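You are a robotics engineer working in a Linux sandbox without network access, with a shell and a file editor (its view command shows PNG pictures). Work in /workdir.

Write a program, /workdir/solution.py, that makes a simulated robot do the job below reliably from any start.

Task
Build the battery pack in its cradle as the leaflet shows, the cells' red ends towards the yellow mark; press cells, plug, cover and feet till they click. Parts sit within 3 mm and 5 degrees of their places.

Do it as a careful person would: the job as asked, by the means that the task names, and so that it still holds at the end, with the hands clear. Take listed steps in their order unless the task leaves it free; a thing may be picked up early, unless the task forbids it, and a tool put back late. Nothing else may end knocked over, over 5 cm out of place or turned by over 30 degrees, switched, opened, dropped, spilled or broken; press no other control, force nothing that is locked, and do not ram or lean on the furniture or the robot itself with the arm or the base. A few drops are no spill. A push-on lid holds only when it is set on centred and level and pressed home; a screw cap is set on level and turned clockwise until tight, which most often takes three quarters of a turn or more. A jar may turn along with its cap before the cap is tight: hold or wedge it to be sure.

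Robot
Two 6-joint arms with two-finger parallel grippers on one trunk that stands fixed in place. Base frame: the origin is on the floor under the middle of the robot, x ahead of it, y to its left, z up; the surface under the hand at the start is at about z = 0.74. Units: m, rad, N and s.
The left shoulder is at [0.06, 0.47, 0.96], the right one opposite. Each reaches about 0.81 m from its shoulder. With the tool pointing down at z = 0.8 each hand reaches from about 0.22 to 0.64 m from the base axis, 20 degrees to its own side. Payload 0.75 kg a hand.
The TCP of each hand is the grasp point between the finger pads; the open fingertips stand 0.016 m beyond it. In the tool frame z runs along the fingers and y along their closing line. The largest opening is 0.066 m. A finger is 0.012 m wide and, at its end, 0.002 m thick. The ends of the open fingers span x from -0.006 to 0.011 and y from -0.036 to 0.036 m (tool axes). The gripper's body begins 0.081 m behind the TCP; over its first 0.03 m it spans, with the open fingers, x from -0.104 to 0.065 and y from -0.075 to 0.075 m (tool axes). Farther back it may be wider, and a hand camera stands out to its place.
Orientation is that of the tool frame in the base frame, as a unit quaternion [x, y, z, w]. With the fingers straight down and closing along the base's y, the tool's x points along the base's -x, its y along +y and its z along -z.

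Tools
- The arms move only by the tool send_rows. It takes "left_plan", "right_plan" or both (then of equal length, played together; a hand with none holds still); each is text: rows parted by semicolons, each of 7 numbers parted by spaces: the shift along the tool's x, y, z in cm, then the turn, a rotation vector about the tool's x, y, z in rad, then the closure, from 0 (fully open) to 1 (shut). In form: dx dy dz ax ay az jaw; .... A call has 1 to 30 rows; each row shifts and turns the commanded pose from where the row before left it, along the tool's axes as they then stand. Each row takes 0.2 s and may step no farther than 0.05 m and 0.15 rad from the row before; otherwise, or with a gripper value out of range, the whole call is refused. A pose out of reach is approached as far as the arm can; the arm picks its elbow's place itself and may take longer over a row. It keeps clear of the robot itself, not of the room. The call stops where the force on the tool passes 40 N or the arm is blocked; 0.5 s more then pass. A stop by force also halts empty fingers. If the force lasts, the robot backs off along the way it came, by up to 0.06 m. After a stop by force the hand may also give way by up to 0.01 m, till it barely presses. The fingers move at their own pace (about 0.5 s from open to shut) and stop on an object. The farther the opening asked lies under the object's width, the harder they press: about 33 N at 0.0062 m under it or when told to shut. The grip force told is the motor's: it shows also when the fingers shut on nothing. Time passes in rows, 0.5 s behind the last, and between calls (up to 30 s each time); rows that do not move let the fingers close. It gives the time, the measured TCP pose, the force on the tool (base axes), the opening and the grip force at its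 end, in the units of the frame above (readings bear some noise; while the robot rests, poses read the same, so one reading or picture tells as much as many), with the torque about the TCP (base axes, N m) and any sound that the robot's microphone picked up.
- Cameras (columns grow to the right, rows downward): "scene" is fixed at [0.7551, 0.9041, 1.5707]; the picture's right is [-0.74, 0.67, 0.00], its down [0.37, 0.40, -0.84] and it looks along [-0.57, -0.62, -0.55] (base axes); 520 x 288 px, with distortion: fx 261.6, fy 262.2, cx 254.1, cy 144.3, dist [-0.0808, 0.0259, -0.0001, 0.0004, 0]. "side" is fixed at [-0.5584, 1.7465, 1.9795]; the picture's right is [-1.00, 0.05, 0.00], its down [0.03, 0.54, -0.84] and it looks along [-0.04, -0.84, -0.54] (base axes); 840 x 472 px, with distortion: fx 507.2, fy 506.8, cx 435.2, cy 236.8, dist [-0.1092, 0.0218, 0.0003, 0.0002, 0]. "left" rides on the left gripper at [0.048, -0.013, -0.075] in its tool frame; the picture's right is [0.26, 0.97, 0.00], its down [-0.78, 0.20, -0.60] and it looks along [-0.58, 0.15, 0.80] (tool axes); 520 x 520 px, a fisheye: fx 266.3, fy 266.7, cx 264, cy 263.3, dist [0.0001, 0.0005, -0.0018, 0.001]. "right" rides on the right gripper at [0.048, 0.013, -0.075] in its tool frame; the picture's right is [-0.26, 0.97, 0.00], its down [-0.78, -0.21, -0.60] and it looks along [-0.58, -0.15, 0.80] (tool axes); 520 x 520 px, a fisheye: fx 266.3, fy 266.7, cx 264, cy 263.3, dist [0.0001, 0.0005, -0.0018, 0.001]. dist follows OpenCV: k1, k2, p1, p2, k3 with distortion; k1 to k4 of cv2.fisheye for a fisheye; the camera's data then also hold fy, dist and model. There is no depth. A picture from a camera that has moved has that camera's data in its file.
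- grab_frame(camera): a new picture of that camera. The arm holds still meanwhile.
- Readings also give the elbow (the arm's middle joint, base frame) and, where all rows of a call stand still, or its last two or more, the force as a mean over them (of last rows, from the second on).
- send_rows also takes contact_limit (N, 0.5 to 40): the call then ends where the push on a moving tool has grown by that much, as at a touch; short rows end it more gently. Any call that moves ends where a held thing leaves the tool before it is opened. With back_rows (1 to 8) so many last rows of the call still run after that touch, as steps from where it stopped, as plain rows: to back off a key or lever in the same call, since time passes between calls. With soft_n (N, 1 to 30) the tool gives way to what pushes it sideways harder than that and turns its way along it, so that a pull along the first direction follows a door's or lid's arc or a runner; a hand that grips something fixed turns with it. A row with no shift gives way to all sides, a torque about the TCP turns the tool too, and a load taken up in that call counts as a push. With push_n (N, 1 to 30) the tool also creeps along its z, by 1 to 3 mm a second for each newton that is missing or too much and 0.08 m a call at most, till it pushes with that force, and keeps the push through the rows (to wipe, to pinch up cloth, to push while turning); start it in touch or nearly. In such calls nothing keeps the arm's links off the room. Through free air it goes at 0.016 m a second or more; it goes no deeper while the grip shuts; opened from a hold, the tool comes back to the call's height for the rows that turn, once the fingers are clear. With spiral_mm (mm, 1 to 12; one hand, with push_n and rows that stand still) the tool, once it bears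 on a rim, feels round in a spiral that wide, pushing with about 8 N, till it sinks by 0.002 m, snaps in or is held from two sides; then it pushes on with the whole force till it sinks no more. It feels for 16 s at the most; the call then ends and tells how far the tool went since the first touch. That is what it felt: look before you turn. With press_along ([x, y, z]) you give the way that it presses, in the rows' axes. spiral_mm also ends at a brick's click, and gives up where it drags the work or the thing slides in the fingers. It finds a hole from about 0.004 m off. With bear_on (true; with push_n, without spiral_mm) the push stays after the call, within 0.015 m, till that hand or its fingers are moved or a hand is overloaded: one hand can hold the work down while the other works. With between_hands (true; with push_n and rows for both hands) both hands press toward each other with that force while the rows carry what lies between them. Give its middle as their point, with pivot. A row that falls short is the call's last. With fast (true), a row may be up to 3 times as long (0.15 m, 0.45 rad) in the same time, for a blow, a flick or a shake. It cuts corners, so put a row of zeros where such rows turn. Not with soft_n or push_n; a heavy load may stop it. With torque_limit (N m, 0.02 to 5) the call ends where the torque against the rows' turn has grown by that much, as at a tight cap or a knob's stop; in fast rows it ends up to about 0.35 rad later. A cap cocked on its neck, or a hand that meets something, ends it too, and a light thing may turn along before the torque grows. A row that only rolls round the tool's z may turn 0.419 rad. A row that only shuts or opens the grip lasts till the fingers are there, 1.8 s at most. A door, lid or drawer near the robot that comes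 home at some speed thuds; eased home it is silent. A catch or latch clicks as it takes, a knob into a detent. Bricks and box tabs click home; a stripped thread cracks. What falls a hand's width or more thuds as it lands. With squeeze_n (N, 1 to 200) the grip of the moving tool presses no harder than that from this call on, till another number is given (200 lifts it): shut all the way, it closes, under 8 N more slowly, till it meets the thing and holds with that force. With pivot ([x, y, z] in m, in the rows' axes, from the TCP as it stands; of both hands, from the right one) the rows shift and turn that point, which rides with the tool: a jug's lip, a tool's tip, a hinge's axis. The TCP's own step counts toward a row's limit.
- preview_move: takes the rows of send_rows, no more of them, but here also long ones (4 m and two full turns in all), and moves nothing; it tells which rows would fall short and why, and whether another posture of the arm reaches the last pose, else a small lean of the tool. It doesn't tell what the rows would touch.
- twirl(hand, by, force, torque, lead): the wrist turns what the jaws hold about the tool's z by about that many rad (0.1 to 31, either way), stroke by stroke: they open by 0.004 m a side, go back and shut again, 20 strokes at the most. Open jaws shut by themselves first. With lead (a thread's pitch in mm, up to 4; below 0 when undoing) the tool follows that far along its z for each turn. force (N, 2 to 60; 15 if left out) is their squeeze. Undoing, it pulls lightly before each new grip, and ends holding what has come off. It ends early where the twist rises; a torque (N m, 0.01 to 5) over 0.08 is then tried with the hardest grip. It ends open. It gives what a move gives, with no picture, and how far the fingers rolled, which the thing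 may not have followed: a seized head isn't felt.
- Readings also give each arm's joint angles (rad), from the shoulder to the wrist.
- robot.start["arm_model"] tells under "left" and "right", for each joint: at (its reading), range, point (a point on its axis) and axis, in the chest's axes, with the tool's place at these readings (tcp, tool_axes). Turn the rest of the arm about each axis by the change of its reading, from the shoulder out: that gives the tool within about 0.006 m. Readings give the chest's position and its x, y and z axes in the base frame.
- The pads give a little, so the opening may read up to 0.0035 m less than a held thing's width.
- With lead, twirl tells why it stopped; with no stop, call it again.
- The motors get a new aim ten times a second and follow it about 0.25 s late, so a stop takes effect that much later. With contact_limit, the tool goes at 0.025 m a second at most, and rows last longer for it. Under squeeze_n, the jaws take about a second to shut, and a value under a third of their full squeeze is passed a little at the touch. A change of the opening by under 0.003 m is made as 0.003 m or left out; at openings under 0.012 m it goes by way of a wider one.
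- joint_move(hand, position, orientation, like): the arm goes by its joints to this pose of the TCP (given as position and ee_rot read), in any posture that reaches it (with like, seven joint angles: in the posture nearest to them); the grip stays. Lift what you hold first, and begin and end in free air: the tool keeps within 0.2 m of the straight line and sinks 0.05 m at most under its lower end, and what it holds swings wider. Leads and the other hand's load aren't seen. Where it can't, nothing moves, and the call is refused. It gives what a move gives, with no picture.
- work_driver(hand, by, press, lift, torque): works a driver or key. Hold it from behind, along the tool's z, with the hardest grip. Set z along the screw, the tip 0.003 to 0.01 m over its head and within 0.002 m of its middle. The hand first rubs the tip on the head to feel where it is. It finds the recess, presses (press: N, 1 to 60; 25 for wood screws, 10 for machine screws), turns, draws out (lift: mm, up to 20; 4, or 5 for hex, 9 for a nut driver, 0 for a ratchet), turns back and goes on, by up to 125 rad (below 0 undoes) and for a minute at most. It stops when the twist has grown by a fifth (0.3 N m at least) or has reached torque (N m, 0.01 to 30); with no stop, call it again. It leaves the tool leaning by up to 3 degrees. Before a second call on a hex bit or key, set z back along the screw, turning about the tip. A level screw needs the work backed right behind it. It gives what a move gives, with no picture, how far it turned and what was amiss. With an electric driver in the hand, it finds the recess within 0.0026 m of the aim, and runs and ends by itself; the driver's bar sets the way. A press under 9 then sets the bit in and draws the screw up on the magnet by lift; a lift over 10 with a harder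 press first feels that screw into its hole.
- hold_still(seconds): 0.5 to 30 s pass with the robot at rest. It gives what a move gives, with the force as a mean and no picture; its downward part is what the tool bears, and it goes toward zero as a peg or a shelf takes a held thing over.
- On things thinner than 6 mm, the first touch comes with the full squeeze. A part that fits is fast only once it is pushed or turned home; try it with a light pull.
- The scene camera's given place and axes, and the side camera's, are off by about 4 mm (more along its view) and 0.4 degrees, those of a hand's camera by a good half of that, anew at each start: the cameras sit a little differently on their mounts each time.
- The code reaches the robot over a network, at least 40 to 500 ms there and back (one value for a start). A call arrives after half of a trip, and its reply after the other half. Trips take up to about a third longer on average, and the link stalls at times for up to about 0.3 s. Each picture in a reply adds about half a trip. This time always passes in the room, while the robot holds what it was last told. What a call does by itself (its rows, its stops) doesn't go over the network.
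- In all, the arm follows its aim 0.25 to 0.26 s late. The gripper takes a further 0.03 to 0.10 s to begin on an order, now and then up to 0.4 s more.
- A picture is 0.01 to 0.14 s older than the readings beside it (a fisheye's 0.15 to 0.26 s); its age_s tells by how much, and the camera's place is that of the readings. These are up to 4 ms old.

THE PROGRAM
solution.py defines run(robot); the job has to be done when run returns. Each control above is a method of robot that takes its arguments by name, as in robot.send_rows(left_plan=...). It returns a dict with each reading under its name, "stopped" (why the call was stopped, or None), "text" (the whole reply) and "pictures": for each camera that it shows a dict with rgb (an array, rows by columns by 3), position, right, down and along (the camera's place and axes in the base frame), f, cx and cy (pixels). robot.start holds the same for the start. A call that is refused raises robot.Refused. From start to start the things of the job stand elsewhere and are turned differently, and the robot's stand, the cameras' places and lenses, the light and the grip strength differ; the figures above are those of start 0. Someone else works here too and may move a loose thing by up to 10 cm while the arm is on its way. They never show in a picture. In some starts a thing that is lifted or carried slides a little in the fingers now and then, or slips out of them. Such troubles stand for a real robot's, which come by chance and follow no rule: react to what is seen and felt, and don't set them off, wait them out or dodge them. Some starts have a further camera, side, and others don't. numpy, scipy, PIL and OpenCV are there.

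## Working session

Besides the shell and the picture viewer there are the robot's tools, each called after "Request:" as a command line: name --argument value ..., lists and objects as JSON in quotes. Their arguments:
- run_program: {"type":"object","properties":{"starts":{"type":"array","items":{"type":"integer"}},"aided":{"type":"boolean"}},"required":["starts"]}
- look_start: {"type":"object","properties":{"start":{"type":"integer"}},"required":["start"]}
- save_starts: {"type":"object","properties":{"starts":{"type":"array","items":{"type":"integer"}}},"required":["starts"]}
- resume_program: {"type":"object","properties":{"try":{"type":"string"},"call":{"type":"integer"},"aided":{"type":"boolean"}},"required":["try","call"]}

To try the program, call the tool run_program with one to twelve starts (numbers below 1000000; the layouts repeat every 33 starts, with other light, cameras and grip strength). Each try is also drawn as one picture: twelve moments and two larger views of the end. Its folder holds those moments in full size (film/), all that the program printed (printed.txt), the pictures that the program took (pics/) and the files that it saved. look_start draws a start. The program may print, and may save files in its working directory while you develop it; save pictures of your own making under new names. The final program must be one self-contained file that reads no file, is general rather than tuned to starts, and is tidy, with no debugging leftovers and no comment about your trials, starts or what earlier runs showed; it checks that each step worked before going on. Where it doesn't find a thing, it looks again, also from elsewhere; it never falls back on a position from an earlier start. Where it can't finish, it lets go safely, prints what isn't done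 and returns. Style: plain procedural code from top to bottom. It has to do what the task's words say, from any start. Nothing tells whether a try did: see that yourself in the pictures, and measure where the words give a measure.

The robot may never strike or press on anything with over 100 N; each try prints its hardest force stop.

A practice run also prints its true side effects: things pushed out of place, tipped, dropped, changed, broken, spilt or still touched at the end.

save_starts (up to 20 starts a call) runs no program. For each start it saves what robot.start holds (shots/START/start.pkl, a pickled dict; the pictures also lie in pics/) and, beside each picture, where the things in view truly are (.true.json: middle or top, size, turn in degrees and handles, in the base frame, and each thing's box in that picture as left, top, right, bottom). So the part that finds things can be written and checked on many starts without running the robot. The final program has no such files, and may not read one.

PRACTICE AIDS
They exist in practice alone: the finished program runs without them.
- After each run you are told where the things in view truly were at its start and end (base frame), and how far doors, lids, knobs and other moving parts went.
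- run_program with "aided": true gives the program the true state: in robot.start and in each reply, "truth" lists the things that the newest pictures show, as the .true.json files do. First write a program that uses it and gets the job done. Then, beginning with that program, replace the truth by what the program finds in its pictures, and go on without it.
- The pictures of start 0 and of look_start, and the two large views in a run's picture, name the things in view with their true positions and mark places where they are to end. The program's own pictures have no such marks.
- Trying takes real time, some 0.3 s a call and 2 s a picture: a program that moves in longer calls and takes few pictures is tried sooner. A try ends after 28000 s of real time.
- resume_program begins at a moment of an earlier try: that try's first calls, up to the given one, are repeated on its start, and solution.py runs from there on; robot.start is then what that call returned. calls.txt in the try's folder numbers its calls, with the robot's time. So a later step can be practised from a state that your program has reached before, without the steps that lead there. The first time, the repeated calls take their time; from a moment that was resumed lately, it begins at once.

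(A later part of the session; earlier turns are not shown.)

Request:
run_program --starts '[213,214,215,216,217,218,219,220,221,222,223,224]'

```text
start 213: the program ran to its end; ended at 1007 s after 597 calls; force stops 0; side effects: none; picture: runs/044_start213/film.png
truly, at the start (base frame, m): battery shell middle [0.447, 0.198, 0.747], turned 0.0 degrees; protection board middle [0.375, -0.078, 0.753], turned -86.0 degrees; battery cell middle [0.563, 0.03, 0.752], turned 24.0 degrees; battery cell middle [0.325, 0.117, 0.749], turned 29.0 degrees; battery cell middle [0.421, -0.164, 0.749], turned -58.0 degrees; battery cell middle [0.507, -0.054, 0.755], turned -110.0 degrees; battery cell middle [0.399, -0.007, 0.749], turned -114.0 degrees; battery cell middle [0.489, -0.341, 0.749], turned 41.0 degrees; plug block middle [0.628, -0.313, 0.748], turned 78.0 degrees; battery cover middle [0.437, -0.255, 0.75], turned 2.0 degrees; rubber foot middle [0.388, -0.364, 0.746], turned -90.0 degrees; rubber foot middle [0.596, -0.104, 0.746], turned -161.0 degrees; cell holder middle [0.336, -0.08, 0.745], turned -86.0 degrees; laptop drive middle [0.492, 0.325, 0.795], turned -125.0 degrees; drive holder middle [0.492, 0.325, 0.753], turned -125.0 degrees; leaflet middle [0.736, 0.0, 0.873], turned -90.0 degrees
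truly, at the end (base frame, m): battery shell middle [0.493, -0.049, 0.753], turned -90.0 degrees; protection board middle [0.492, -0.041, 0.758], turned -90.0 degrees; battery cell middle [0.478, 0.03, 0.758], turned -90.0 degrees; battery cell middle [0.507, 0.03, 0.758], turned -90.0 degrees; battery cell middle [0.507, -0.11, 0.758], turned -90.0 degrees; battery cell middle [0.478, -0.04, 0.758], turned -89.0 degrees; battery cell middle [0.478, -0.11, 0.758], turned -91.0 degrees; battery cell middle [0.507, -0.04, 0.758], turned -90.0 degrees; plug block middle [0.493, -0.16, 0.759], turned -91.0 degrees; battery cover middle [0.493, -0.04, 0.763], turned -90.0 degrees; rubber foot middle [0.493, -0.118, 0.777], turned 90.0 degrees; rubber foot middle [0.492, 0.038, 0.777], turned -90.0 degrees; dusty fan middle [0.447, -0.52, 0.746], turned -78.0 degrees; green network lead middle [0.466, 0.465, 0.743]; laptop drive middle [0.492, 0.325, 0.795], turned -125.0 degrees; drive holder middle [0.492, 0.325, 0.753], turned -125.0 degrees
S1116112 S1116112 sh+ ce+ ce+ ce+ ce- S1116112out ce+ anchor spiral S1116112 sh+ ce+ S1116112 ce+ bo+ anchor spiral tips+ pl+ co+ S1116112 fo+ fo+ S1116112 clicks 10 cpu 152

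start 214: the program ran to its end; ended at 975 s after 530 calls; force stops 0; side effects: none; picture: runs/044_start214/film.png
truly, at the start (base frame, m): battery shell middle [0.438, 0.206, 0.747], turned 1.0 degrees; protection board middle [0.36, -0.005, 0.753], turned -85.0 degrees; battery cell middle [0.567, 0.075, 0.749], turned 111.0 degrees; battery cell middle [0.32, 0.268, 0.749], turned 13.0 degrees; battery cell middle [0.437, -0.084, 0.753], turned -163.0 degrees; battery cell middle [0.303, 0.103, 0.753], turned -98.0 degrees; battery cell middle [0.275, -0.212, 0.749], turned -90.0 degrees; battery cell middle [0.553, -0.081, 0.752], turned -36.0 degrees; plug block middle [0.507, -0.323, 0.748], turned -87.0 degrees; battery cover middle [0.457, -0.237, 0.75], turned 5.0 degrees; rubber foot middle [0.424, -0.306, 0.746], turned -143.0 degrees; rubber foot middle [0.557, -0.141, 0.746], turned 170.0 degrees; cell holder middle [0.321, -0.008, 0.745], turned -85.0 degrees; dusty fan middle [0.447, -0.47, 0.746], turned -78.0 degrees; laptop drive middle [0.492, 0.375, 0.795], turned -125.0 degrees
truly, at the end (base frame, m): battery shell middle [0.493, 0.0, 0.753], turned -90.0 degrees; protection board middle [0.492, 0.009, 0.758], turned -90.0 degrees; battery cell middle [0.478, 0.079, 0.758], turned -91.0 degrees; battery cell middle [0.507, 0.009, 0.758], turned -91.0 degrees; battery cell middle [0.507, -0.061, 0.758], turned -90.0 degrees; battery cell middle [0.507, 0.079, 0.758], turned -90.0 degrees; battery cell middle [0.478, -0.061, 0.759], turned -89.0 degrees; battery cell middle [0.478, 0.009, 0.758], turned -90.0 degrees; plug block middle [0.493, -0.111, 0.759], turned -90.0 degrees; battery cover middle [0.493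, 0.009, 0.763], turned -90.0 degrees; rubber foot middle [0.493, -0.069, 0.777], turned -90.0 degrees; rubber foot middle [0.493, 0.087, 0.777], turned 90.0 degrees; dusty fan middle [0.447, -0.47, 0.746], turned -78.0 degrees; laptop drive middle [0.492, 0.375, 0.795], turned -125.0 degrees; green network lead middle [0.465, 0.515, 0.743]; drive holder middle [0.492, 0.375, 0.753], turned -125.0 degrees
S1116112 S1116112 sh+ ce+ ce+ ce+ ce+ ce+ tips+ ce+ bo- S1116012 close+ pl+ co+ fo+ S1116112 fo+ S1116112 clicks 10 cpu 120

start 215: the program ran to its end; ended at 877 s after 493 calls; force stops 0; side effects: none; picture: runs/044_start215/film.png
truly, at the start (base frame, m): battery shell middle [0.424, 0.266, 0.747], turned 23.0 degrees; protection board middle [0.378, 0.011, 0.753], turned -79.0 degrees; battery cell middle [0.487, -0.04, 0.755], turned 149.0 degrees; battery cell middle [0.323, -0.022, 0.753], turned -177.0 degrees; battery cell middle [0.398, -0.173, 0.749], turned -178.0 degrees; battery cell middle [0.582, 0.138, 0.749], turned 124.0 degrees; battery cell middle [0.408, 0.102, 0.749], turned 80.0 degrees; battery cell middle [0.559, -0.142, 0.749], turned 7.0 degrees; plug block middle [0.325, -0.161, 0.748], turned -180.0 degrees; battery cover middle [0.605, -0.26, 0.75], turned -36.0 degrees; rubber foot middle [0.334, -0.307, 0.746], turned -146.0 degrees; rubber foot middle [0.545, 0.026, 0.746], turned 108.0 degrees; cell holder middle [0.34, 0.004, 0.745], turned -79.0 degrees; dusty fan middle [0.447, -0.42, 0.746], turned -78.0 degrees
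truly, at the end (base frame, m): battery shell middle [0.492, 0.05, 0.753], turned -90.0 degrees; protection board middle [0.492, 0.059, 0.758], turned -90.0 degrees; battery cell middle [0.477, -0.011, 0.759], turned -90.0 degrees; battery cell middle [0.507, 0.129, 0.759], turned -91.0 degrees; battery cell middle [0.506, -0.011, 0.759], turned -89.0 degrees; battery cell middle [0.506, 0.059, 0.758], turned -90.0 degrees; plug block middle [0.492, -0.06, 0.759], turned -90.0 degrees; battery cover middle [0.492, 0.059, 0.763], turned 90.0 degrees; rubber foot middle [0.492, -0.019, 0.777], turned 90.0 degrees; rubber foot middle [0.492, 0.137, 0.777], turned 90.0 degrees; laptop drive middle [0.492, 0.425, 0.795], turned -125.0 degrees; dusty fan middle [0.447, -0.42, 0.746], turned -78.0 degrees; thumb nut middle [0.49, -0.548, 0.781], turned -90.0 degrees; drive holder middle [0.492, 0.425, 0.753], turned -125.0 degrees; clamp bar middle [0.49, -0.578, 0.777], turned -90.0 degrees; green network lead middle [0.465, 0.565, 0.743]
S1116112 S1116112 sh+ ce+ ce+ ce+ ce+ ce+ S1116112 ce+ anchor spiral bo+ anchor spiral pl+ co+ fo+ anchor spiral fo+ S1116112 clicks 10 cpu 118

start 216: the program ran to its end; ended at 1065 s after 568 calls; force stops 0; side effects: none; picture: runs/044_start216/film.png
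truly, at the start (base frame, m): battery shell middle [0.509, 0.236, 0.747], turned 174.0 degrees; protection board middle [0.442, 0.0, 0.753], turned -90.0 degrees; battery cell middle [0.523, 0.049, 0.755], turned -56.0 degrees; battery cell middle [0.422, 0.134, 0.749], turned 1.0 degrees; battery cell middle [0.57, 0.181, 0.749], turned 153.0 degrees; battery cell middle [0.616, -0.147, 0.749], turned 52.0 degrees; battery cell middle [0.342, -0.037, 0.749], turned 91.0 degrees; battery cell middle [0.643, -0.319, 0.749], turned -85.0 degrees; plug block middle [0.453, -0.361, 0.748], turned 12.0 degrees; battery cover middle [0.501, -0.208, 0.75], turned 0.0 degrees; rubber foot middle [0.421, -0.152, 0.746], turned 168.0 degrees; rubber foot middle [0.544, -0.307, 0.746], turned -26.0 degrees; cell holder middle [0.403, 0.0, 0.745], turned -90.0 degrees
truly, at the end (base frame, m): battery shell middle [0.543, 0.0, 0.753], turned -90.0 degrees; protection board middle [0.543, 0.008, 0.758], turned -90.0 degrees; battery cell middle [0.557, 0.079, 0.758], turned -90.0 degrees; battery cell middle [0.528, 0.079, 0.758], turned -91.0 degrees; battery cell middle [0.528, 0.009, 0.758], turned -90.0 degrees; battery cell middle [0.528, -0.061, 0.758], turned -90.0 degrees; battery cell middle [0.557, 0.009, 0.758], turned -90.0 degrees; battery cell middle [0.557, -0.061, 0.758], turned -90.0 degrees; plug block middle [0.543, -0.111, 0.759], turned -90.0 degrees; battery cover middle [0.543, 0.009, 0.763], turned 90.0 degrees; rubber foot middle [0.543, 0.087, 0.777], turned -90.0 degrees; rubber foot middle [0.543, -0.069, 0.777], turned 90.0 degrees; dusty fan middle [0.497, -0.47, 0.746], turned -78.0 degrees; laptop drive middle [0.542, 0.375, 0.795], turned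 -125.0 degrees; green network lead middle [0.516, 0.515, 0.743]; drive holder middle [0.542, 0.375, 0.753], turned -125.0 degrees
S1116112 S1116112 sh+ S1116112 ce+ ce+ ce+ ce+ ce+ ce+ bo+ pl+ anchor spiral tips+ S1116112 co+ fo+ fo+ S1116112 clicks 10 cpu 135

start 217: the program ran to its end; ended at 1261 s after 568 calls; force stops 1, the hardest at 40 N; side effects: none; picture: runs/044_start217/film.png
truly, at the start (base frame, m): battery shell middle [0.393, 0.158, 0.747], turned 175.0 degrees; protection board middle [0.354, -0.034, 0.753], turned -90.0 degrees; battery cell middle [0.541, -0.153, 0.754], turned -150.0 degrees; battery cell middle [0.447, 0.072, 0.749], turned -149.0 degrees; battery cell middle [0.356, -0.222, 0.749], turned 104.0 degrees; battery cell middle [0.435, -0.129, 0.753], turned 152.0 degrees; battery cell middle [0.588, -0.286, 0.749], turned -43.0 degrees; battery cell middle [0.594, -0.094, 0.749], turned 59.0 degrees; plug block middle [0.564, -0.387, 0.748], turned -135.0 degrees; battery cover middle [0.392, -0.393, 0.75], turned -87.0 degrees; rubber foot middle [0.435, -0.196, 0.746], turned -128.0 degrees; rubber foot middle [0.461, -0.475, 0.746], turned 20.0 degrees; cell holder middle [0.315, -0.034, 0.745], turned -90.0 degrees; laptop drive middle [0.492, 0.275, 0.795], turned -125.0 degrees; drive holder middle [0.492, 0.275, 0.753], turned -125.0 degrees; leaflet middle [0.717, 0.006, 0.873], turned -82.0 degrees
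truly, at the end (base frame, m): battery shell middle [0.492, -0.1, 0.753], turned -90.0 degrees; protection board middle [0.492, -0.092, 0.758], turned -90.0 degrees; battery cell middle [0.506, -0.021, 0.758], turned -90.0 degrees; battery cell middle [0.506, -0.161, 0.758], turned -89.0 degrees; battery cell middle [0.506, -0.091, 0.758], turned -90.0 degrees; battery cell middle [0.477, -0.091, 0.758], turned -90.0 degrees; battery cell middle [0.477, -0.161, 0.759], turned -90.0 degrees; plug block middle [0.492, -0.211, 0.759], turned -90.0 degrees; battery cover middle [0.492, -0.091, 0.763], turned 90.0 degrees; rubber foot middle [0.492, -0.169, 0.777], turned -90.0 degrees; rubber foot middle [0.491, -0.013, 0.777], turned -90.0 degrees; green network lead middle [0.465, 0.415, 0.743]; dusty fan middle [0.447, -0.57, 0.746], turned -78.0 degrees; laptop drive middle [0.492, 0.275, 0.795], turned -125.0 degrees; drive holder middle [0.492, 0.275, 0.753], turned -125.0 degrees; green plug middle [0.542, 0.461, 0.746], turned -90.0 degrees
S1116112 slip S1116112 S1116112 sh+ ce+ ce+ ce+ ce+ ce+ anchor spiral ce+ S1116112 anchor spiral S1116112 bo+ pl+ co+ anchor spiral fo+ fo+ S1116112 clicks 10 cpu 154

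start 218: the program ran to its end; ended at 928 s after 462 calls; force stops 0; side effects: none; picture: runs/044_start218/film.png
truly, at the start (base frame, m): battery shell middle [0.415, 0.121, 0.747], turned 20.0 degrees; protection board middle [0.404, -0.127, 0.753], turned -89.0 degrees; battery cell middle [0.47, -0.154, 0.755], turned -48.0 degrees; battery cell middle [0.492, -0.027, 0.755], turned -11.0 degrees; battery cell middle [0.528, -0.102, 0.755], turned 93.0 degrees; battery cell middle [0.355, -0.01, 0.753], turned 134.0 degrees; battery cell middle [0.285, -0.328, 0.749], turned -78.0 degrees; battery cell middle [0.572, -0.229, 0.749], turned -163.0 degrees; plug block middle [0.611, -0.353, 0.748], turned -137.0 degrees; battery cover middle [0.437, -0.305, 0.75], turned 2.0 degrees; rubber foot middle [0.543, -0.376, 0.746], turned -101.0 degrees; rubber foot middle [0.296, -0.434, 0.746], turned -101.0 degrees; cell holder middle [0.365, -0.127, 0.745], turned -89.0 degrees; dusty fan middle [0.447, -0.57, 0.746], turned -78.0 degrees; laptop drive middle [0.492, 0.275, 0.795], turned -125.0 degrees; drive holder middle [0.492, 0.275, 0.753], turned -125.0 degrees
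truly, at the end (base frame, m): battery shell middle [0.492, -0.1, 0.753], turned -90.0 degrees; protection board middle [0.492, -0.091, 0.758], turned 90.0 degrees; battery cell middle [0.506, -0.161, 0.759], turned -90.0 degrees; battery cell middle [0.506, -0.091, 0.759], turned -90.0 degrees; battery cell middle [0.477, -0.161, 0.758], turned -89.0 degrees; battery cell middle [0.506, -0.021, 0.758], turned -90.0 degrees; battery cell middle [0.477, -0.091, 0.758], turned -90.0 degrees; battery cell middle [0.478, -0.021, 0.758], turned -89.0 degrees; plug block middle [0.492, -0.21, 0.759], turned -90.0 degrees; battery cover middle [0.492, -0.091, 0.763], turned -90.0 degrees; rubber foot middle [0.492, -0.169, 0.777], turned -90.0 degrees; rubber foot middle [0.492, -0.013, 0.777], turned 90.0 degrees; green network lead middle [0.466, 0.415, 0.743]; dusty fan middle [0.447, -0.57, 0.746], turned -78.0 degrees; laptop drive middle [0.492, 0.275, 0.795], turned -125.0 degrees; drive holder middle [0.492, 0.275, 0.753], turned -125.0 degrees
S1116112 S1116112 sh+ ce+ ce+ ce+ ce+ ce+ ce+ anchor spiral bo+ pl+ co+ fo+ tips+ fo+ S1116112 clicks 10 cpu 108

start 219: the program ran to its end; ended at 975 s after 521 calls; force stops 0; side effects: none; picture: runs/044_start219/film.png
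truly, at the start (base frame, m): battery shell middle [0.451, 0.163, 0.747], turned 16.0 degrees; protection board middle [0.392, -0.05, 0.753], turned -90.0 degrees; battery cell middle [0.287, 0.058, 0.749], turned -90.0 degrees; battery cell middle [0.555, -0.001, 0.752], turned 34.0 degrees; battery cell middle [0.345, -0.03, 0.753], turned -180.0 degrees; battery cell middle [0.465, -0.069, 0.755], turned -164.0 degrees; battery cell middle [0.566, -0.161, 0.749], turned 6.0 degrees; battery cell middle [0.618, -0.386, 0.749], turned -29.0 degrees; plug block middle [0.557, -0.095, 0.748], turned 25.0 degrees; battery cover middle [0.419, -0.256, 0.75], turned -167.0 degrees; rubber foot middle [0.445, -0.397, 0.746], turned 66.0 degrees; rubber foot middle [0.311, -0.418, 0.746], turned 177.0 degrees; cell holder middle [0.353, -0.05, 0.745], turned -90.0 degrees; laptop drive middle [0.492, 0.325, 0.795], turned -125.0 degrees; drive holder middle [0.492, 0.325, 0.753], turned -125.0 degrees; dusty fan middle [0.447, -0.52, 0.746], turned -78.0 degrees
truly, at the end (base frame, m): battery shell middle [0.493, -0.049, 0.753], turned -90.0 degrees; protection board middle [0.492, -0.041, 0.758], turned -90.0 degrees; battery cell middle [0.478, -0.04, 0.758], turned -90.0 degrees; battery cell middle [0.507, -0.04, 0.759], turned -90.0 degrees; battery cell middle [0.478, 0.03, 0.759], turned -90.0 degrees; battery cell middle [0.478, -0.11, 0.758], turned -90.0 degrees; battery cell middle [0.507, -0.11, 0.758], turned -89.0 degrees; plug block middle [0.493, -0.16, 0.759], turned -90.0 degrees; battery cover middle [0.493, -0.04, 0.763], turned -90.0 degrees; rubber foot middle [0.493, -0.118, 0.777], turned -91.0 degrees; rubber foot middle [0.493, 0.038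, 0.777], turned 90.0 degrees; dusty fan middle [0.447, -0.52, 0.746], turned -78.0 degrees; green network lead middle [0.465, 0.465, 0.743]; laptop drive middle [0.492, 0.325, 0.795], turned -125.0 degrees; drive holder middle [0.492, 0.325, 0.753], turned -125.0 degrees; green plug middle [0.542, 0.419, 0.746], turned -90.0 degrees
S1116112 S1116112 sh+ ce+ ce+ ce+ ce+ ce+ ce+ bo+ pl+ slip S1116112 co- co+ anchor spiral S1116112 fo+ fo+ S1116112 clicks 10 cpu 131

start 220: the program ran to its end; ended at 918 s after 560 calls; force stops 0; side effects: none; picture: runs/044_start220/film.png
truly, at the start (base frame, m): battery shell middle [0.425, 0.235, 0.747], turned -16.0 degrees; protection board middle [0.373, -0.013, 0.753], turned -81.0 degrees; battery cell middle [0.464, 0.039, 0.755], turned 119.0 degrees; battery cell middle [0.522, 0.168, 0.749], turned 0.0 degrees; battery cell middle [0.41, -0.013, 0.749], turned 47.0 degrees; battery cell middle [0.604, -0.006, 0.749], turned -66.0 degrees; battery cell middle [0.326, -0.061, 0.753], turned -68.0 degrees; battery cell middle [0.342, -0.14, 0.753], turned 47.0 degrees; plug block middle [0.553, -0.081, 0.748], turned -53.0 degrees; battery cover middle [0.564, -0.257, 0.75], turned -90.0 degrees; rubber foot middle [0.396, -0.318, 0.746], turned 129.0 degrees; rubber foot middle [0.629, -0.312, 0.746], turned -177.0 degrees; laptop drive middle [0.492, 0.375, 0.795], turned -125.0 degrees; cell holder middle [0.334, -0.019, 0.745], turned -81.0 degrees; drive holder middle [0.492, 0.375, 0.753], turned -125.0 degrees; green plug middle [0.542, 0.469, 0.746], turned -90.0 degrees
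truly, at the end (base frame, m): battery shell middle [0.491, 0.001, 0.753], turned -90.0 degrees; battery cell middle [0.506, -0.06, 0.758], turned -90.0 degrees; battery cell middle [0.477, 0.08, 0.759], turned -89.0 degrees; battery cell middle [0.506, 0.08, 0.759], turned -90.0 degrees; battery cell middle [0.506, 0.01, 0.759], turned -90.0 degrees; battery cell middle [0.477, -0.06, 0.759], turned -90.0 degrees; plug block middle [0.491, -0.11, 0.759], turned -90.0 degrees; battery cover middle [0.491, 0.01, 0.763], turned -90.0 degrees; rubber foot middle [0.491, 0.088, 0.777], turned 90.0 degrees; rubber foot middle [0.492, -0.068, 0.777], turned -90.0 degrees; dusty fan middle [0.447, -0.47, 0.746], turned -78.0 degrees; laptop drive middle [0.492, 0.375, 0.795], turned -125.0 degrees; green network lead middle [0.466, 0.515, 0.743]; drive holder middle [0.492, 0.375, 0.753], turned -125.0 degrees; thumb nut middle [0.49, -0.598, 0.781], turned -90.0 degrees; clamp bar middle [0.49, -0.628, 0.777], turned -90.0 degrees
S1116112 S1116112 sh+ S1116112 ce+ ce+ ce+ ce+ ce+ ce+ bo+ pl+ anchor spiral co+ tips+ fo+ S1116112 fo+ S1116112 clicks 10 cpu 130

start 221: the program ran to its end; ended at 929 s after 521 calls; force stops 0; side effects: none; picture: runs/044_start221/film.png
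truly, at the start (base frame, m): battery shell middle [0.427, 0.249, 0.747], turned 10.0 degrees; protection board middle [0.392, 0.0, 0.753], turned -90.0 degrees; battery cell middle [0.468, 0.052, 0.755], turned -77.0 degrees; battery cell middle [0.489, -0.037, 0.755], turned -74.0 degrees; battery cell middle [0.554, 0.138, 0.749], turned -81.0 degrees; battery cell middle [0.561, 0.037, 0.749], turned -108.0 degrees; battery cell middle [0.291, 0.009, 0.749], turned 81.0 degrees; battery cell middle [0.377, 0.149, 0.749], turned -179.0 degrees; plug block middle [0.544, -0.274, 0.748], turned -111.0 degrees; battery cover middle [0.427, -0.188, 0.75], turned 8.0 degrees; rubber foot middle [0.442, -0.103, 0.746], turned -77.0 degrees; rubber foot middle [0.48, -0.291, 0.746], turned 38.0 degrees; cell holder middle [0.353, 0.0, 0.745], turned -90.0 degrees; laptop drive middle [0.492, 0.375, 0.795], turned -125.0 degrees; drive holder middle [0.492, 0.375, 0.753], turned -125.0 degrees
truly, at the end (base frame, m): battery shell middle [0.493, 0.0, 0.753], turned -90.0 degrees; protection board middle [0.493, 0.008, 0.758], turned -90.0 degrees; battery cell middle [0.478, -0.061, 0.758], turned -90.0 degrees; battery cell middle [0.507, -0.061, 0.758], turned -90.0 degrees; battery cell middle [0.507, 0.009, 0.758], turned -90.0 degrees; battery cell middle [0.478, 0.009, 0.759], turned -91.0 degrees; battery cell middle [0.478, 0.079, 0.759], turned -90.0 degrees; battery cell middle [0.507, 0.079, 0.759], turned -91.0 degrees; plug block middle [0.493, -0.111, 0.759], turned -89.0 degrees; battery cover middle [0.493, 0.009, 0.763], turned -90.0 degrees; rubber foot middle [0.493, -0.069, 0.777], turned -89.0 degrees; rubber foot middle [0.493, 0.087, 0.777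], turned -91.0 degrees; laptop drive middle [0.492, 0.375, 0.795], turned -125.0 degrees; dusty fan middle [0.447, -0.47, 0.746], turned -78.0 degrees; green network lead middle [0.465, 0.515, 0.743]; drive holder middle [0.492, 0.375, 0.753], turned -125.0 degrees
S1116112 slip S1116112 S1116112 sh+ ce+ ce+ ce+ ce+ ce+ ce+ bo+ anchor spiral pl+ anchor spiral co+ fo+ anchor spiral fo+ S1116112 clicks 10 cpu 139

start 222: the program ran to its end; ended at 1213 s after 576 calls; force stops 0; side effects: none; picture: runs/044_start222/film.png
truly, at the start (base frame, m): battery shell middle [0.465, 0.177, 0.747], turned 5.0 degrees; protection board middle [0.429, -0.036, 0.753], turned -104.0 degrees; battery cell middle [0.357, -0.015, 0.753], turned 165.0 degrees; battery cell middle [0.403, 0.127, 0.749], turned -164.0 degrees; battery cell middle [0.612, 0.062, 0.749], turned 122.0 degrees; battery cell middle [0.522, 0.066, 0.755], turned -126.0 degrees; battery cell middle [0.516, -0.037, 0.755], turned 25.0 degrees; battery cell middle [0.626, -0.203, 0.749], turned -87.0 degrees; plug block middle [0.605, -0.284, 0.748], turned 60.0 degrees; battery cover middle [0.487, -0.205, 0.75], turned 2.0 degrees; rubber foot middle [0.498, -0.34, 0.746], turned -157.0 degrees; rubber foot middle [0.481, -0.27, 0.746], turned -2.0 degrees; cell holder middle [0.391, -0.027, 0.745], turned -104.0 degrees; laptop drive middle [0.542, 0.375, 0.795], turned -125.0 degrees; drive holder middle [0.542, 0.375, 0.753], turned -125.0 degrees
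truly, at the end (base frame, m): battery shell middle [0.543, 0.0, 0.753], turned -90.0 degrees; protection board middle [0.542, 0.009, 0.758], turned -90.0 degrees; battery cell middle [0.557, -0.061, 0.759], turned -90.0 degrees; battery cell middle [0.557, 0.079, 0.758], turned -90.0 degrees; battery cell middle [0.528, 0.009, 0.759], turned -90.0 degrees; battery cell middle [0.528, 0.079, 0.758], turned -90.0 degrees; battery cell middle [0.557, 0.009, 0.758], turned -91.0 degrees; plug block middle [0.543, -0.111, 0.759], turned -90.0 degrees; battery cover middle [0.543, 0.009, 0.763], turned -90.0 degrees; rubber foot middle [0.543, 0.087, 0.777], turned 90.0 degrees; rubber foot middle [0.542, -0.069, 0.777], turned 89.0 degrees; laptop drive middle [0.542, 0.375, 0.795], turned -125.0 degrees; dusty fan middle [0.497, -0.47, 0.746], turned -78.0 degrees; green network lead middle [0.515, 0.515, 0.743]; drive holder middle [0.542, 0.375, 0.753], turned -125.0 degrees; thumb nut middle [0.54, -0.598, 0.781], turned -90.0 degrees
S1116112 S1116112 sh+ ce+ ce+ ce+ ce+ ce+ ce+ bo+ pl+ co+ fo+ fo+ S1116112 clicks 10 cpu 125

start 223: the program ran to its end; ended at 1167 s after 569 calls; force stops 0; side effects: none; picture: runs/044_start223/film.png
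truly, at the start (base frame, m): battery shell middle [0.402, 0.174, 0.747], turned 173.0 degrees; protection board middle [0.381, -0.082, 0.753], turned -91.0 degrees; battery cell middle [0.461, -0.12, 0.755], turned 52.0 degrees; battery cell middle [0.249, 0.034, 0.749], turned -67.0 degrees; battery cell middle [0.424, 0.072, 0.752], turned 8.0 degrees; battery cell middle [0.438, 0.024, 0.753], turned -5.0 degrees; battery cell middle [0.579, -0.23, 0.749], turned -72.0 degrees; battery cell middle [0.562, -0.084, 0.749], turned -115.0 degrees; plug block middle [0.582, -0.396, 0.748], turned 57.0 degrees; battery cover middle [0.411, -0.272, 0.75], turned -2.0 degrees; rubber foot middle [0.365, -0.373, 0.746], turned -8.0 degrees; rubber foot middle [0.546, 0.05, 0.746], turned 99.0 degrees; cell holder middle [0.342, -0.082, 0.745], turned -91.0 degrees; laptop drive middle [0.492, 0.325, 0.795], turned -125.0 degrees; drive holder middle [0.492, 0.325, 0.753], turned -125.0 degrees; leaflet middle [0.72, -0.052, 0.873], turned -92.0 degrees
truly, at the end (base frame, m): battery shell middle [0.492, -0.051, 0.753], turned -90.0 degrees; protection board middle [0.492, -0.041, 0.758], turned -90.0 degrees; battery cell middle [0.506, -0.112, 0.758], turned -90.0 degrees; battery cell middle [0.506, 0.028, 0.759], turned -91.0 degrees; battery cell middle [0.477, 0.028, 0.758], turned -90.0 degrees; battery cell middle [0.506, -0.042, 0.758], turned -90.0 degrees; battery cell middle [0.477, -0.112, 0.758], turned -90.0 degrees; battery cell middle [0.477, -0.042, 0.758], turned -90.0 degrees; plug block middle [0.492, -0.161, 0.759], turned -91.0 degrees; battery cover middle [0.492, -0.042, 0.763], turned -90.0 degrees; rubber foot middle [0.492, -0.12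, 0.777], turned 90.0 degrees; rubber foot middle [0.492, 0.036, 0.777], turned 90.0 degrees; dusty fan middle [0.447, -0.52, 0.746], turned -78.0 degrees; green network lead middle [0.466, 0.465, 0.743]; laptop drive middle [0.492, 0.325, 0.795], turned -125.0 degrees; drive holder middle [0.492, 0.325, 0.753], turned -125.0 degrees
S1116112 S1116112 sh+ ce+ ce+ ce+ ce+ ce+ slip S1116112 ce+ bo+ pl+ co+ fo+ fo+ S1116112 clicks 10 cpu 149

start 224: the program ran to its end; ended at 982 s after 562 calls; force stops 1, the hardest at 40 N; side effects: none; picture: runs/044_start224/film.png
truly, at the start (base frame, m): battery shell middle [0.557, 0.259, 0.747], turned 101.0 degrees; protection board middle [0.392, 0.1, 0.753], turned -90.0 degrees; battery cell middle [0.315, 0.346, 0.749], turned 79.0 degrees; battery cell middle [0.423, 0.342, 0.749], turned -74.0 degrees; battery cell middle [0.341, -0.138, 0.749], turned -65.0 degrees; battery cell middle [0.35, 0.216, 0.753], turned 74.0 degrees; battery cell middle [0.509, -0.247, 0.749], turned 94.0 degrees; battery cell middle [0.279, 0.043, 0.749], turned -89.0 degrees; plug block middle [0.335, -0.229, 0.748], turned 93.0 degrees; battery cover middle [0.503, -0.078, 0.75], turned 180.0 degrees; rubber foot middle [0.393, -0.301, 0.746], turned 73.0 degrees; rubber foot middle [0.438, 0.111, 0.746], turned -33.0 degrees; cell holder middle [0.353, 0.1, 0.745], turned -90.0 degrees; dusty fan middle [0.447, -0.37, 0.746], turned -78.0 degrees
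truly, at the end (base frame, m): battery shell middle [0.492, 0.1, 0.753], turned -90.0 degrees; protection board middle [0.492, 0.109, 0.758], turned 90.0 degrees; battery cell middle [0.506, 0.179, 0.758], turned -91.0 degrees; battery cell middle [0.477, 0.109, 0.759], turned -91.0 degrees; battery cell middle [0.477, 0.179, 0.758], turned -90.0 degrees; battery cell middle [0.507, 0.039, 0.759], turned -90.0 degrees; battery cell middle [0.478, 0.039, 0.758], turned -90.0 degrees; battery cell middle [0.506, 0.109, 0.759], turned -90.0 degrees; plug block middle [0.492, -0.01, 0.759], turned -90.0 degrees; battery cover middle [0.492, 0.109, 0.763], turned -90.0 degrees; rubber foot middle [0.492, 0.031, 0.777], turned -90.0 degrees; rubber foot middle [0.492, 0.187, 0.777], turned -90.0 degrees; laptop drive middle [0.492, 0.475, 0.795], turned -125.0 degrees; thumb nut middle [0.49, -0.498, 0.781], turned -90.0 degrees; dusty fan middle [0.447, -0.37, 0.746], turned -78.0 degrees; clamp bar middle [0.49, -0.528, 0.777], turned -90.0 degrees
S1116112 slip S1116112 slip S1116112 slip S1116112 sh- S1116112 sh+ ce+ ce+ ce+ ce+ ce+ ce+ bo+ anchor spiral pl+ slip S1116112 co- anchor anchor S1116112 co- anchor tips+ co+ fo+ fo+ S1116112 clicks 10 cpu 163
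```

```bash
cd /workdir; mkdir -p bak/src_044 && cp src/*.py bak/src_044/; grep -n "PUT\|SURVEY" runs/044_start213/notes.txt | head -14; awk '/PUT cell True/{c++} c>=3 && c<5' runs/044_start213/notes.txt | cut -c1-190 | head -120
```

```text
1:[82|11] SURVEY 1116112
43:[256|34] SURVEY 1116112
44:[271|34] PUT shell True
65:[303|40] PUT cell True
86:[330|46] PUT cell True
107:[376|52] PUT cell True
131:[415|58] PUT cell False
152:[460|72] SURVEY 1116112out
153:[473|72] PUT cell True
178:[532|85] SURVEY 1116112
179:[546|85] PUT shell True
201:[580|91] PUT cell True
223:[636|105] SURVEY 1116112
224:[649|105] PUT cell True
[376|52] PUT cell True
[376|52] PLAN cell right seat2 cost 0.6 lean 1 0 from [403.2  -6.1 748.7] to [ 481.9 -109.3  757.6]
[386|53]  track True [ 0.6 -0.3 -0.5 -0.   0.6 -0.1] 71 0.84
[388|53]  settle [ 0.  -0.6  0.2] [ 0.  -0.1 -0.1]
[388|54]  track True [ 0.   0.6  0.3  0.  -1.6 -0.4] 70 0.82
[390|54]  settle [-0.4  0.2 -4.1] [-0.3 -0.1  0.3]
[392|54]  settle [-0.7 -1.9 -0.1] [-0.4  0.4 -0.1]
[395|55]  grip True [ 0.5  0.   0.1  0.  -0.8 -0. ] [(46, 0.92), (48, 0.96)] w 17.2
[395|55] TAKE True [10.8  0.  -3.6  2.1 -0.  -2.1]
[398|56]  grip True [ 0.2 -0.1  0.3 -0.  -0.2  0.2] [(45, 0.9), (45, 0.9)] w 17.2
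[398|56]  station [ 0.3 -0.5  0.7  0.  -0.  -0. ] play [ 0.4 -0.   0. ] [(87, 0.95), (121, 1.0)]
[401|56]  settle [1.1 0.2 1.5] [ 0.2 -0.1  0.1]
[401|57]  grip True [ 0.1  0.1  0.3 -0.  -0.2 -0.3] [(49, 0.98), (48, 0.96)] w 17.2
[401|57]  station [ 0.  -0.1  0.7  0.  -0.  -0.1] play [ 0. -0. -0.] [(85, 0.96), (122, 0.99)]
[402|57]  settle [0.5 0.5 1. ] [-0.1 -0.1 -0.1]
[406|57]   push 3 [1.  0.3 5.7] 7.6
[407|57]   push 8 [1.4 0.3 4.5] 12.5
[408|57]   push 14 [1.5 0.1 3.4] 19.2
[410|57]   push 20 [ 2.2 -0.3 -0.8] 21.9
[410|57] LOWER True clicks 0
[412|57]  jaw 24.0 24.1
[415|58]  station [-0.  -0.1  1.5  0.1 -0.  -0.1] play [ 0.4 -0.1 -0.1] [(175, 0.98), (221, 0.98)]
[415|58]  offset [ 1.3 -0.2  6.9 -0.   5.1 -0.5] 76 0.89
[415|58] HOME True False
[415|58] PUT cell False
[415|58] PLAN cell right seat2 cost 0.7 lean 5 0 from [ 481.4 -111.4  764.5] to [ 481.7 -110.1  757.6]
[417|59]  track True [-0.7 -0.2  0.7  0.   1.   0.1] 78 0.92
[419|59]  settle [-0.2 -0.8 -1.3] [-0.1  0.  -0.1]
[419|60]  track True [ 1.3 -0.1 -0.9  0.  -0.4 -0.1] 76 0.89
[421|60]  settle [-0.2 -0.4 -0.4] [-0.1  0.   0.1]
[426|60]  settle [ 0.9  0.1 -1. ] [ 0.  -0.3  0.1]
[429|61]  grip True [-0.6  0.  -0.6  0.   2.1 -0.3] [(29, 0.58), (37, 0.74), (19, 0.38), (24, 0.48), (37, 0.74), (34, 0.68), (15, 0.31), (6, 0.13)] w 17.2
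[429|61] TAKE True [10.1  0.  -3.3  1.3 -0.  -2.2]
[431|62]  grip True [-0.   0.  -0.   0.   0.  -0.1] [(39, 0.78), (39, 0.78), (22, 0.43), (25, 0.5), (38, 0.76), (39, 0.78), (23, 0.47), (8, 0.18)] w 17.2
[431|62]  station [ 0.  -0.3  0.8  0.  -0.  -0. ] play [0. 0. 0.] [(94, 1.0), (43, 0.34)]
[433|62]  settle [-0.7  0.3 -0.8] [-0.1  0.  -0.1]
[433|63]  grip True [-0.   0.  -0.1 -0.  -0.   0.1] [(48, 0.96), (47, 0.94)] w 17.2
[433|63]  station [ 0.2 -0.3  0.6  0.  -0.  -0. ] play [0. 0. 0.] [(83, 0.97), (31, 0.34)]
[434|63]  settle [-0.6  0.2 -0.5] [-0.1  0.   0.1]
[437|63]   push 3 [1.9 0.4 6. ] 5.3
[438|63]   SAID heard: snap
[438|63]   push 8 [ 1.8 -0.1  2.3] 11.1
[438|63] LOWER True clicks 1
[441|63]  jaw 24.0 24.1
[444|64]  station [ 0.3 -0.8  0.6  0.  -0.   0.9] play [ 0.5 -0.9  0.9] [(174, 0.95), (186, 0.87)]
[460|72] SURVEY 1116112out
[473|72] PUT cell True
[473|72] PLAN shell right seat0 cost 0.9 lean 19 18 from [494.5 -39.8 750.2] to [496.5 -39.8 744.9]
[478|73]  track True [ 1.2 -0.4  0.3  0.2 -0.  -0.1] 205 0.99
[479|73]  settle [1.3 1.3 3.3] [ 0.2 -0.4 -0.3]
[479|74]  track True [-0.2 -0.2 -0.3  0.3 -0.1 -0. ] 221 1.00
[481|74]  settle [ 0.8 -0.3  1.8] [ 0.3 -0.2  0. ]
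[483|74]  settle [-0.   0.2  0.3] [-0.1  0.2 -0. ]
[486|75]  grip True [ 0.6 -0.  -1.4  0.3  0.2  0. ] [(154, 0.99), (155, 0.99)] w 57.4
[486|75] TAKE True [-5.6  0.1  4.4  3.1  0.   3. ]
[488|76]  grip True [ 0.  -0.  -0.1 -0.1 -0.1  0. ] [(173, 0.99), (173, 0.99)] w 57.4
[488|76]  station [ 0.2 -0.1  0.2  0.  -0.1  0. ] play [0. 0. 0.] [(40, 0.8)]
[492|76]  settle [-0.  -0.7 -1.7] [-0.3  0.2  0.1]
[492|77]  grip True [-0.  -0.  -0.  -0.   0.3 -0. ] [(153, 0.98), (153, 0.98)] w 57.4
[492|77]  station [ 0.2 -0.1  0.6  0.  -0.1  0. ] play [0. 0. 0.] [(103, 0.94)]
[493|77]  settle [ 0.2 -0.2 -0.7] [ 0.  -0.3 -0. ]
[497|77]   push 3 [-0.2  0.3  2.9] 7.7
[498|77]   push 8 [-0.   0.5  2.7] 12.5
[508|77]   FELT stopped in row 2 (right hand): it sank and bears again, or is held from two sides; the commanded pose is now the measured one
[508|77]   SAID the right tool went since the first touch: [0.0008, -0.0006, -0.0025]
[508|77] ANCHOR right [497.6 -48.  763.5]
[509|77]   push spiral [ 0.9 -0.5  0.3] 0
[510|77]   push 3 [0.8 0.1 0.2] 9.9
[512|77]   push 8 [0.9 0.1 0.3] 13.1
[512|77] LOWER True clicks 0
[514|77]  jaw 68.0 66.0
[532|85] SURVEY 1116112
[546|85] PUT shell True
[546|85] PLAN cell right seat1 cost 0.8 lean 1 7 from [ 574.7 -403.8  750.5] to [482.  -39.8 757.6]
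[550|86]  track True [ 0.3  0.6 -0.4  0.   0.1  0.4] 85 1.00
[552|86]  settle [-0.3 -0.3  0.3] [0.1 0.  0.1]
[552|87]  track True [ 0.3  0.1  0.  -0.   0.4 -0.1] 83 0.98
[553|87]  settle [-0.6 -0.7  0.4] [0.2 0.1 0.1]
[555|87]  settle [0.3 0.4 0.7] [ 0.2 -0.   0. ]
[558|88]  grip True [-0.4 -0.1  0.1  0.   0.  -0.3] [(54, 0.96), (53, 0.95)] w 17.2
[558|88] TAKE True [-3.1  0.1 -2.7  5.6  0.1 -1.3]
[564|89]  grip True [-0.2  0.1  0.4  0.   0.1 -0.1] [(52, 0.93), (51, 0.91)] w 17.2
[564|89]  station [ 0.   0.7  0.8 -0.  -0.1 -0.1] play [-0.2  0.6 -0. ] [(92, 1.0), (80, 0.92)]
[568|89]  settle [-0.1  1.1 -0.7] [0.2 0.2 0.2]
[568|90]  grip True [-0.1 -0.   0.1 -0.   0.1 -0.1] [(52, 0.93), (51, 0.91)] w 17.2
[568|90]  station [-0.  -0.6  0.5 -0.  -0.1 -0. ] play [-0.1 -0.   0. ] [(83, 0.97), (98, 0.95)]
[569|90]  settle [ 0.5 -0.4  0.9] [ 0.2 -0.  -0.1]
[572|90]   push 3 [1.7 0.7 6.7] 5.2
[574|90]   push 8 [ 1.9 -0.1  3.5] 9.2
[575|90]   SAID heard: snap
[575|90]   push 14 [ 2.5 -0.3 -0.2] 16.0
[575|90] LOWER True clicks 1
[578|90]  jaw 30.0 30.0
[580|91]  station [ 0.7 -0.9  0.7  0.  -0.1 -0.1] play [-0.  -0.5 -0. ] [(162, 1.0), (169, 0.97)]
```

```bash
cd /workdir && awk '/PLAN board/{c=1} /PLAN plug/{c=0} c' runs/044_start214/notes.txt | cut -c1-190 | head -60
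```

```text
[539|70] PLAN board left seat0 cost 3.4 lean 12 11 from [364.9  -5.3 743.6] to [495.4   7.9 748.1]
[541|71]  track True [-0.7  0.5  0.1 -0.3  0.  -0. ] 136 0.96
[543|71]  settle [ 1.1 -1.8 -0.5] [ 0.2 -0.1 -0. ]
[543|72]  track True [ 0.1 -0.  -0.1 -0.2 -0.   0.1] 90 0.63
[546|72]  settle [ 0.1 -0.7  0.4] [-0.1 -0.   0. ]
[550|72]  settle [-0.9  0.8 -1.1] [ 0.1  0.3 -0.1]
[553|73]  grip True [ 0.1  0.1 -0.1 -0.1  0.2 -0.3] [(26, 0.68), (28, 0.74), (26, 0.68)] w 2.7
[553|73] TAKE True [34.7  0.1 12.3 26.5  0.  15.5]
[556|74]  grip True [ 0.1 -0.2  0.   0.   0.   0.1] [(21, 0.55), (28, 0.74), (22, 0.59)] w 2.7
[556|74]  station [ 0.1 -0.5  0.  -0.   0.1 -0.1] play [-0.2 -0.1 -0. ] [(71, 1.0), (71, 0.83)]
[560|74]  settle [-1.4 -0.6 -1.1] [ 0.3 -0.  -0.1]
[560|75]  grip True [-0.1 -0.1  0.1  0.2 -0.2  0.2] [(27, 0.71), (33, 0.87), (27, 0.71)] w 2.7
[560|75]  station [ 0.1 -0.3  0.2 -0.   0.1 -0. ] play [ 0.  -0.1 -0. ] [(58, 1.0), (65, 0.87)]
[561|75]  settle [ 0.2  0.4 -0.4] [ 0.1  0.1 -0. ]
[565|75]   push 3 [-0.9 -0.1 -0.6] 8.3
[566|75]   push 8 [-0.8  1.1 -0.8] 16.8
[571|75]  settle [-0.1 -1.   0.6] [-0.5 -0.2 -0. ]
[571|75] LOWER True clicks 0
[573|75]  jaw 10.0 9.7
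[576|76]  station [ 0.4  0.1  0.1 -0.  -0.   0.1] play [-0.   0.2  0.1] [(159, 0.95), (164, 0.96)]
[576|76]  offset [ 4.1  0.8  0.   1.4 -0.   0.4] 120 0.85
[576|76] HOME True False
[576|76] PUT board False
[576|76] PLAN board left seat0 cost 7.1 lean 18 18 from [496.2   4.1 748.2] to [495.4   8.1 748.1]
[578|77]  track True [-0.1  0.3 -0.3  0.7  0.1 -0. ] 119 0.84
[581|77]  settle [ 0.4  0.6 -2.3] [-0.   0.1  0. ]
[581|78]  track True [ 0.4 -0.1 -0.   0.1 -0.  -0.2] 83 0.58
[586|78]  settle [-0.8  0.2  2.4] [-0.2  0.1  0.1]
[592|78]  settle [ 0.2 -1.9  2.9] [-0.4 -0.  -0. ]
[595|79]  grip False [0. 0. 0. 0. 0. 0.] [(13, 0.23), (17, 0.29), (20, 0.36)] w 2.9
[600|79]  jaw 6.0 5.9
[622|87] SURVEY 1116012
[635|87] TAKE False 
[649|89] CLOSELY board 0
[659|90]  station [ 0.4  0.3 -0.1  0.  -0.1 -0.1] play [ 0.2  0.3 -0.1] [(131, 1.0), (132, 0.94)]
[659|90]  offset [0.5 0.4 0.1 1.  0.  0.2] 139 0.98
[659|90] HOME True True
[673|92] INSPECT True [array([1., 0., 0.])]
```

```bash
cd /workdir && cat > tstat_press.py <<'EOF'
import glob, re, collections
import numpy as np
seqs = collections.defaultdict(collections.Counter); odd = []
for f in sorted(glob.glob('runs/04[1-4]_start*/notes.txt') + glob.glob('runs/03[459]_start*/notes.txt')):
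    kind = None; seq = []; det = []; snap = False
    for line in open(f):
        m = re.search(r'\] PLAN (\w+)', line)
        if m: kind = m.group(1); seq = []; det = []
        if 'heard: snap' in line or 'heard: click' in line: snap = True
        m = re.search(r'push (\w+) \[(.*?)\]', line)
        if m:
            seq.append(m.group(1) + '*' * snap); snap = False; det.append(m.group(1) + ':' + ','.join(m.group(2).split()))
        m = re.search(r'\] LOWER (\w+) clicks (-?\d+)', line)
        if m:
            key = ' '.join(seq) + ' -> ' + m.group(1) + m.group(2)
            seqs[kind][key] += 1
            if kind == 'cell' and ('20' in key or 'spiral' in key or m.group(2) == '0'): odd.append((f.split('/')[1], key, det))
            seq = []; det = []
for k, c in seqs['cell'].most_common(): print(c, k)
for o in odd: print(o[0], o[1], ' '.join(o[2]))
EOF
timeout 100 python3 tstat_press.py | cut -c1-250
```

```text
346 3 8* -> True1
126 3 8 14* -> True1
11 3 8 14 20 -> True0
7 3 8 14 20* -> True1
3 3 8 14 20 spiral 3 8 14 20 -> True0
2 3* -> True1
2 3 8 spiral 3 8 -> False0
2  -> False0
1 3 8 spiral* -> True1
1 3 8 14 20 spiral 3 8* -> True1
1 3 8 14 20 spiral* -> True1
034_start124 3 8 spiral* -> True1 3:-0.5,4.8,8.9 8:-0.2,4.8,8.8 spiral:1.5,0.2,1.1
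034_start146 3 8 14 20* -> True1 3:-0.2,0.8,5.4 8:-0.4,0.9,2.9 14:-0.3,0.9,1.7 20:-0.1,0.7,-1.
035_start147 3 8 14 20 -> True0 3:-0.2,1.6,8.8 8:1.9,-0.1,3.1 14:1.9,0.3,-0.3 20:2.3,0.8,-2.3
035_start152 3 8 14 20 -> True0 3:0.9,0.,5.1 8:1.,-0.,3.8 14:1.1,0.3,3. 20:1.1,0.1,0.9
035_start165 3 8 14 20 -> True0 3:0.4,1.,6.4 8:0.6,1.3,5. 14:0.7,1.3,3.9 20:1.3,1.5,-0.1
035_start166 3 8 14 20 -> True0 3:0.9,1.2,5.6 8:1.,1.5,4.7 14:1.,1.6,4. 20:1.5,2.,1.7
039_start168 3 8 14 20 -> True0 3:0.7,2.5,8. 8:0.7,1.1,4.8 14:0.9,0.8,2.6 20:0.9,0.8,2.
039_start170 3 8 14 20* -> True1 3:0.,-0.7,5.4 8:0.1,-0.9,2.1 14:0.3,-0.9,1.2 20:0.5,-0.5,-1.7
039_start191 3 8 14 20* -> True1 3:0.3,0.1,5.9 8:0.,-0.4,3.6 14:-0.2,-0.5,1.5 20:-0.3,-0.5,-0.7
041_start176 3 8 14 20 spiral 3 8* -> True1 3:2.5,0.,5.9 8:2.6,0.1,4.9 14:3.,0.2,3.1 20:3.2,-0.1,0. spiral:4.,-0.8,-3.4 3:4.,-0.3,-3.8 8:4.2,-0.2,-4.5
041_start176 3 8 14 20 -> True0 3:0.7,1.6,5. 8:0.7,1.6,2.9 14:0.8,2.,2.4 20:0.8,2.2,2.1
041_start180 3 8 14 20 spiral 3 8 14 20 -> True0 3:-0.8,-0.9,4.9 8:-0.9,-0.4,4.1 14:-0.8,-0.2,3.7 20:-0.7,-0.2,3.5 spiral:-1.3,-0.7,3.7 3:-1.2,-0.4,3.6 8:-1.2,-0.5,3.7 14:-1.1,-0.7,3.7 20:-0.9,-1.,3.8
042_start173 3 8 14 20 -> True0 3:-1.3,1.6,8.7 8:0.4,0.9,4.3 14:0.3,0.8,3.8 20:0.3,1.2,0.1
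042_start173 3 8 14 20 spiral 3 8 14 20 -> True0 3:-1.7,-1.4,7.2 8:-1.8,-1.3,7.2 14:-1.9,-1.3,7. 20:-1.9,-1.2,6.9 spiral:1.8,-1.1,5.9 3:1.6,-0.9,5.7 8:1.6,-0.8,5.6 14:1.7,-0.9,5.5 20:1.5,-0.5,5.2
042_start173 3 8 spiral 3 8 -> False0 3:3.2,2.7,15. 8:2.6,2.3,12.8 spiral:2.8,0.1,8.7 3:2.,0.1,8.3 8:1.9,0.2,8.2
042_start173 3 8 spiral 3 8 -> False0 3:0.9,1.,8.7 8:1.,1.4,8.3 spiral:-0.4,3.8,8.2 3:-0.3,4.2,8.1 8:-0.2,4.3,8.
042_start173  -> False0 
042_start173  -> False0 
043_start202 3 8 14 20 -> True0 3:-3.3,1.9,10.9 8:-0.,1.4,5.2 14:-0.,1.7,4.2 20:-0.2,2.,2.9
043_start205 3 8 14 20* -> True1 3:-0.6,-0.4,6.5 8:-0.3,-1.,4.4 14:-0.7,-0.9,2.8 20:-1.9,-0.6,0.9
043_start206 3 8 14 20 -> True0 3:0.,0.1,5.1 8:-0.1,0.3,4. 14:-0.3,0.4,3.4 20:-0.4,0.1,1.3
043_start209 3 8 14 20 spiral 3 8 14 20 -> True0 3:-0.3,1.1,5.7 8:-0.1,0.,3.4 14:-0.,-0.1,3.1 20:0.1,-0.1,3. spiral:-0.7,-3.,2.5 3:-0.9,-2.4,2.7 8:-0.9,-2.1,2.4 14:-0.8,-2.1,2.4 20:-0.7,-2.,2.3
044_start213 3 8 14 20 -> True0 3:1.,0.3,5.7 8:1.4,0.3,4.5 14:1.5,0.1,3.4 20:2.2,-0.3,-0.8
044_start214 3 8 14 20 -> True0 3:-0.,0.3,5.2 8:0.,0.3,2.4 14:0.,0.6,2.3 20:0.2,1.1,2.
044_start217 3 8 14 20* -> True1 3:-1.9,-0.7,6.2 8:-1.6,-0.9,3.4 14:-1.7,-0.7,2.9 20:-1.6,-0.6,-0.2
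044_start217 3 8 14 20 spiral* -> True1 3:-2.4,-0.6,7. 8:-2.8,-0.7,5.6 14:-2.7,-0.5,5.4 20:-2.8,-0.7,4. spiral:-1.1,0.6,-1.
044_start220 3 8 14 20* -> True1 3:-1.4,0.4,8.2 8:-1.3,0.4,5.8 14:-1.4,0.8,5.6 20:-1.5,0.6,2.7
044_start224 3 8 14 20* -> True1 3:-0.3,0.1,5.6 8:-0.5,-0.1,2.1 14:-0.2,0.1,0.7 20:-0.5,-0.1,-1.2
```

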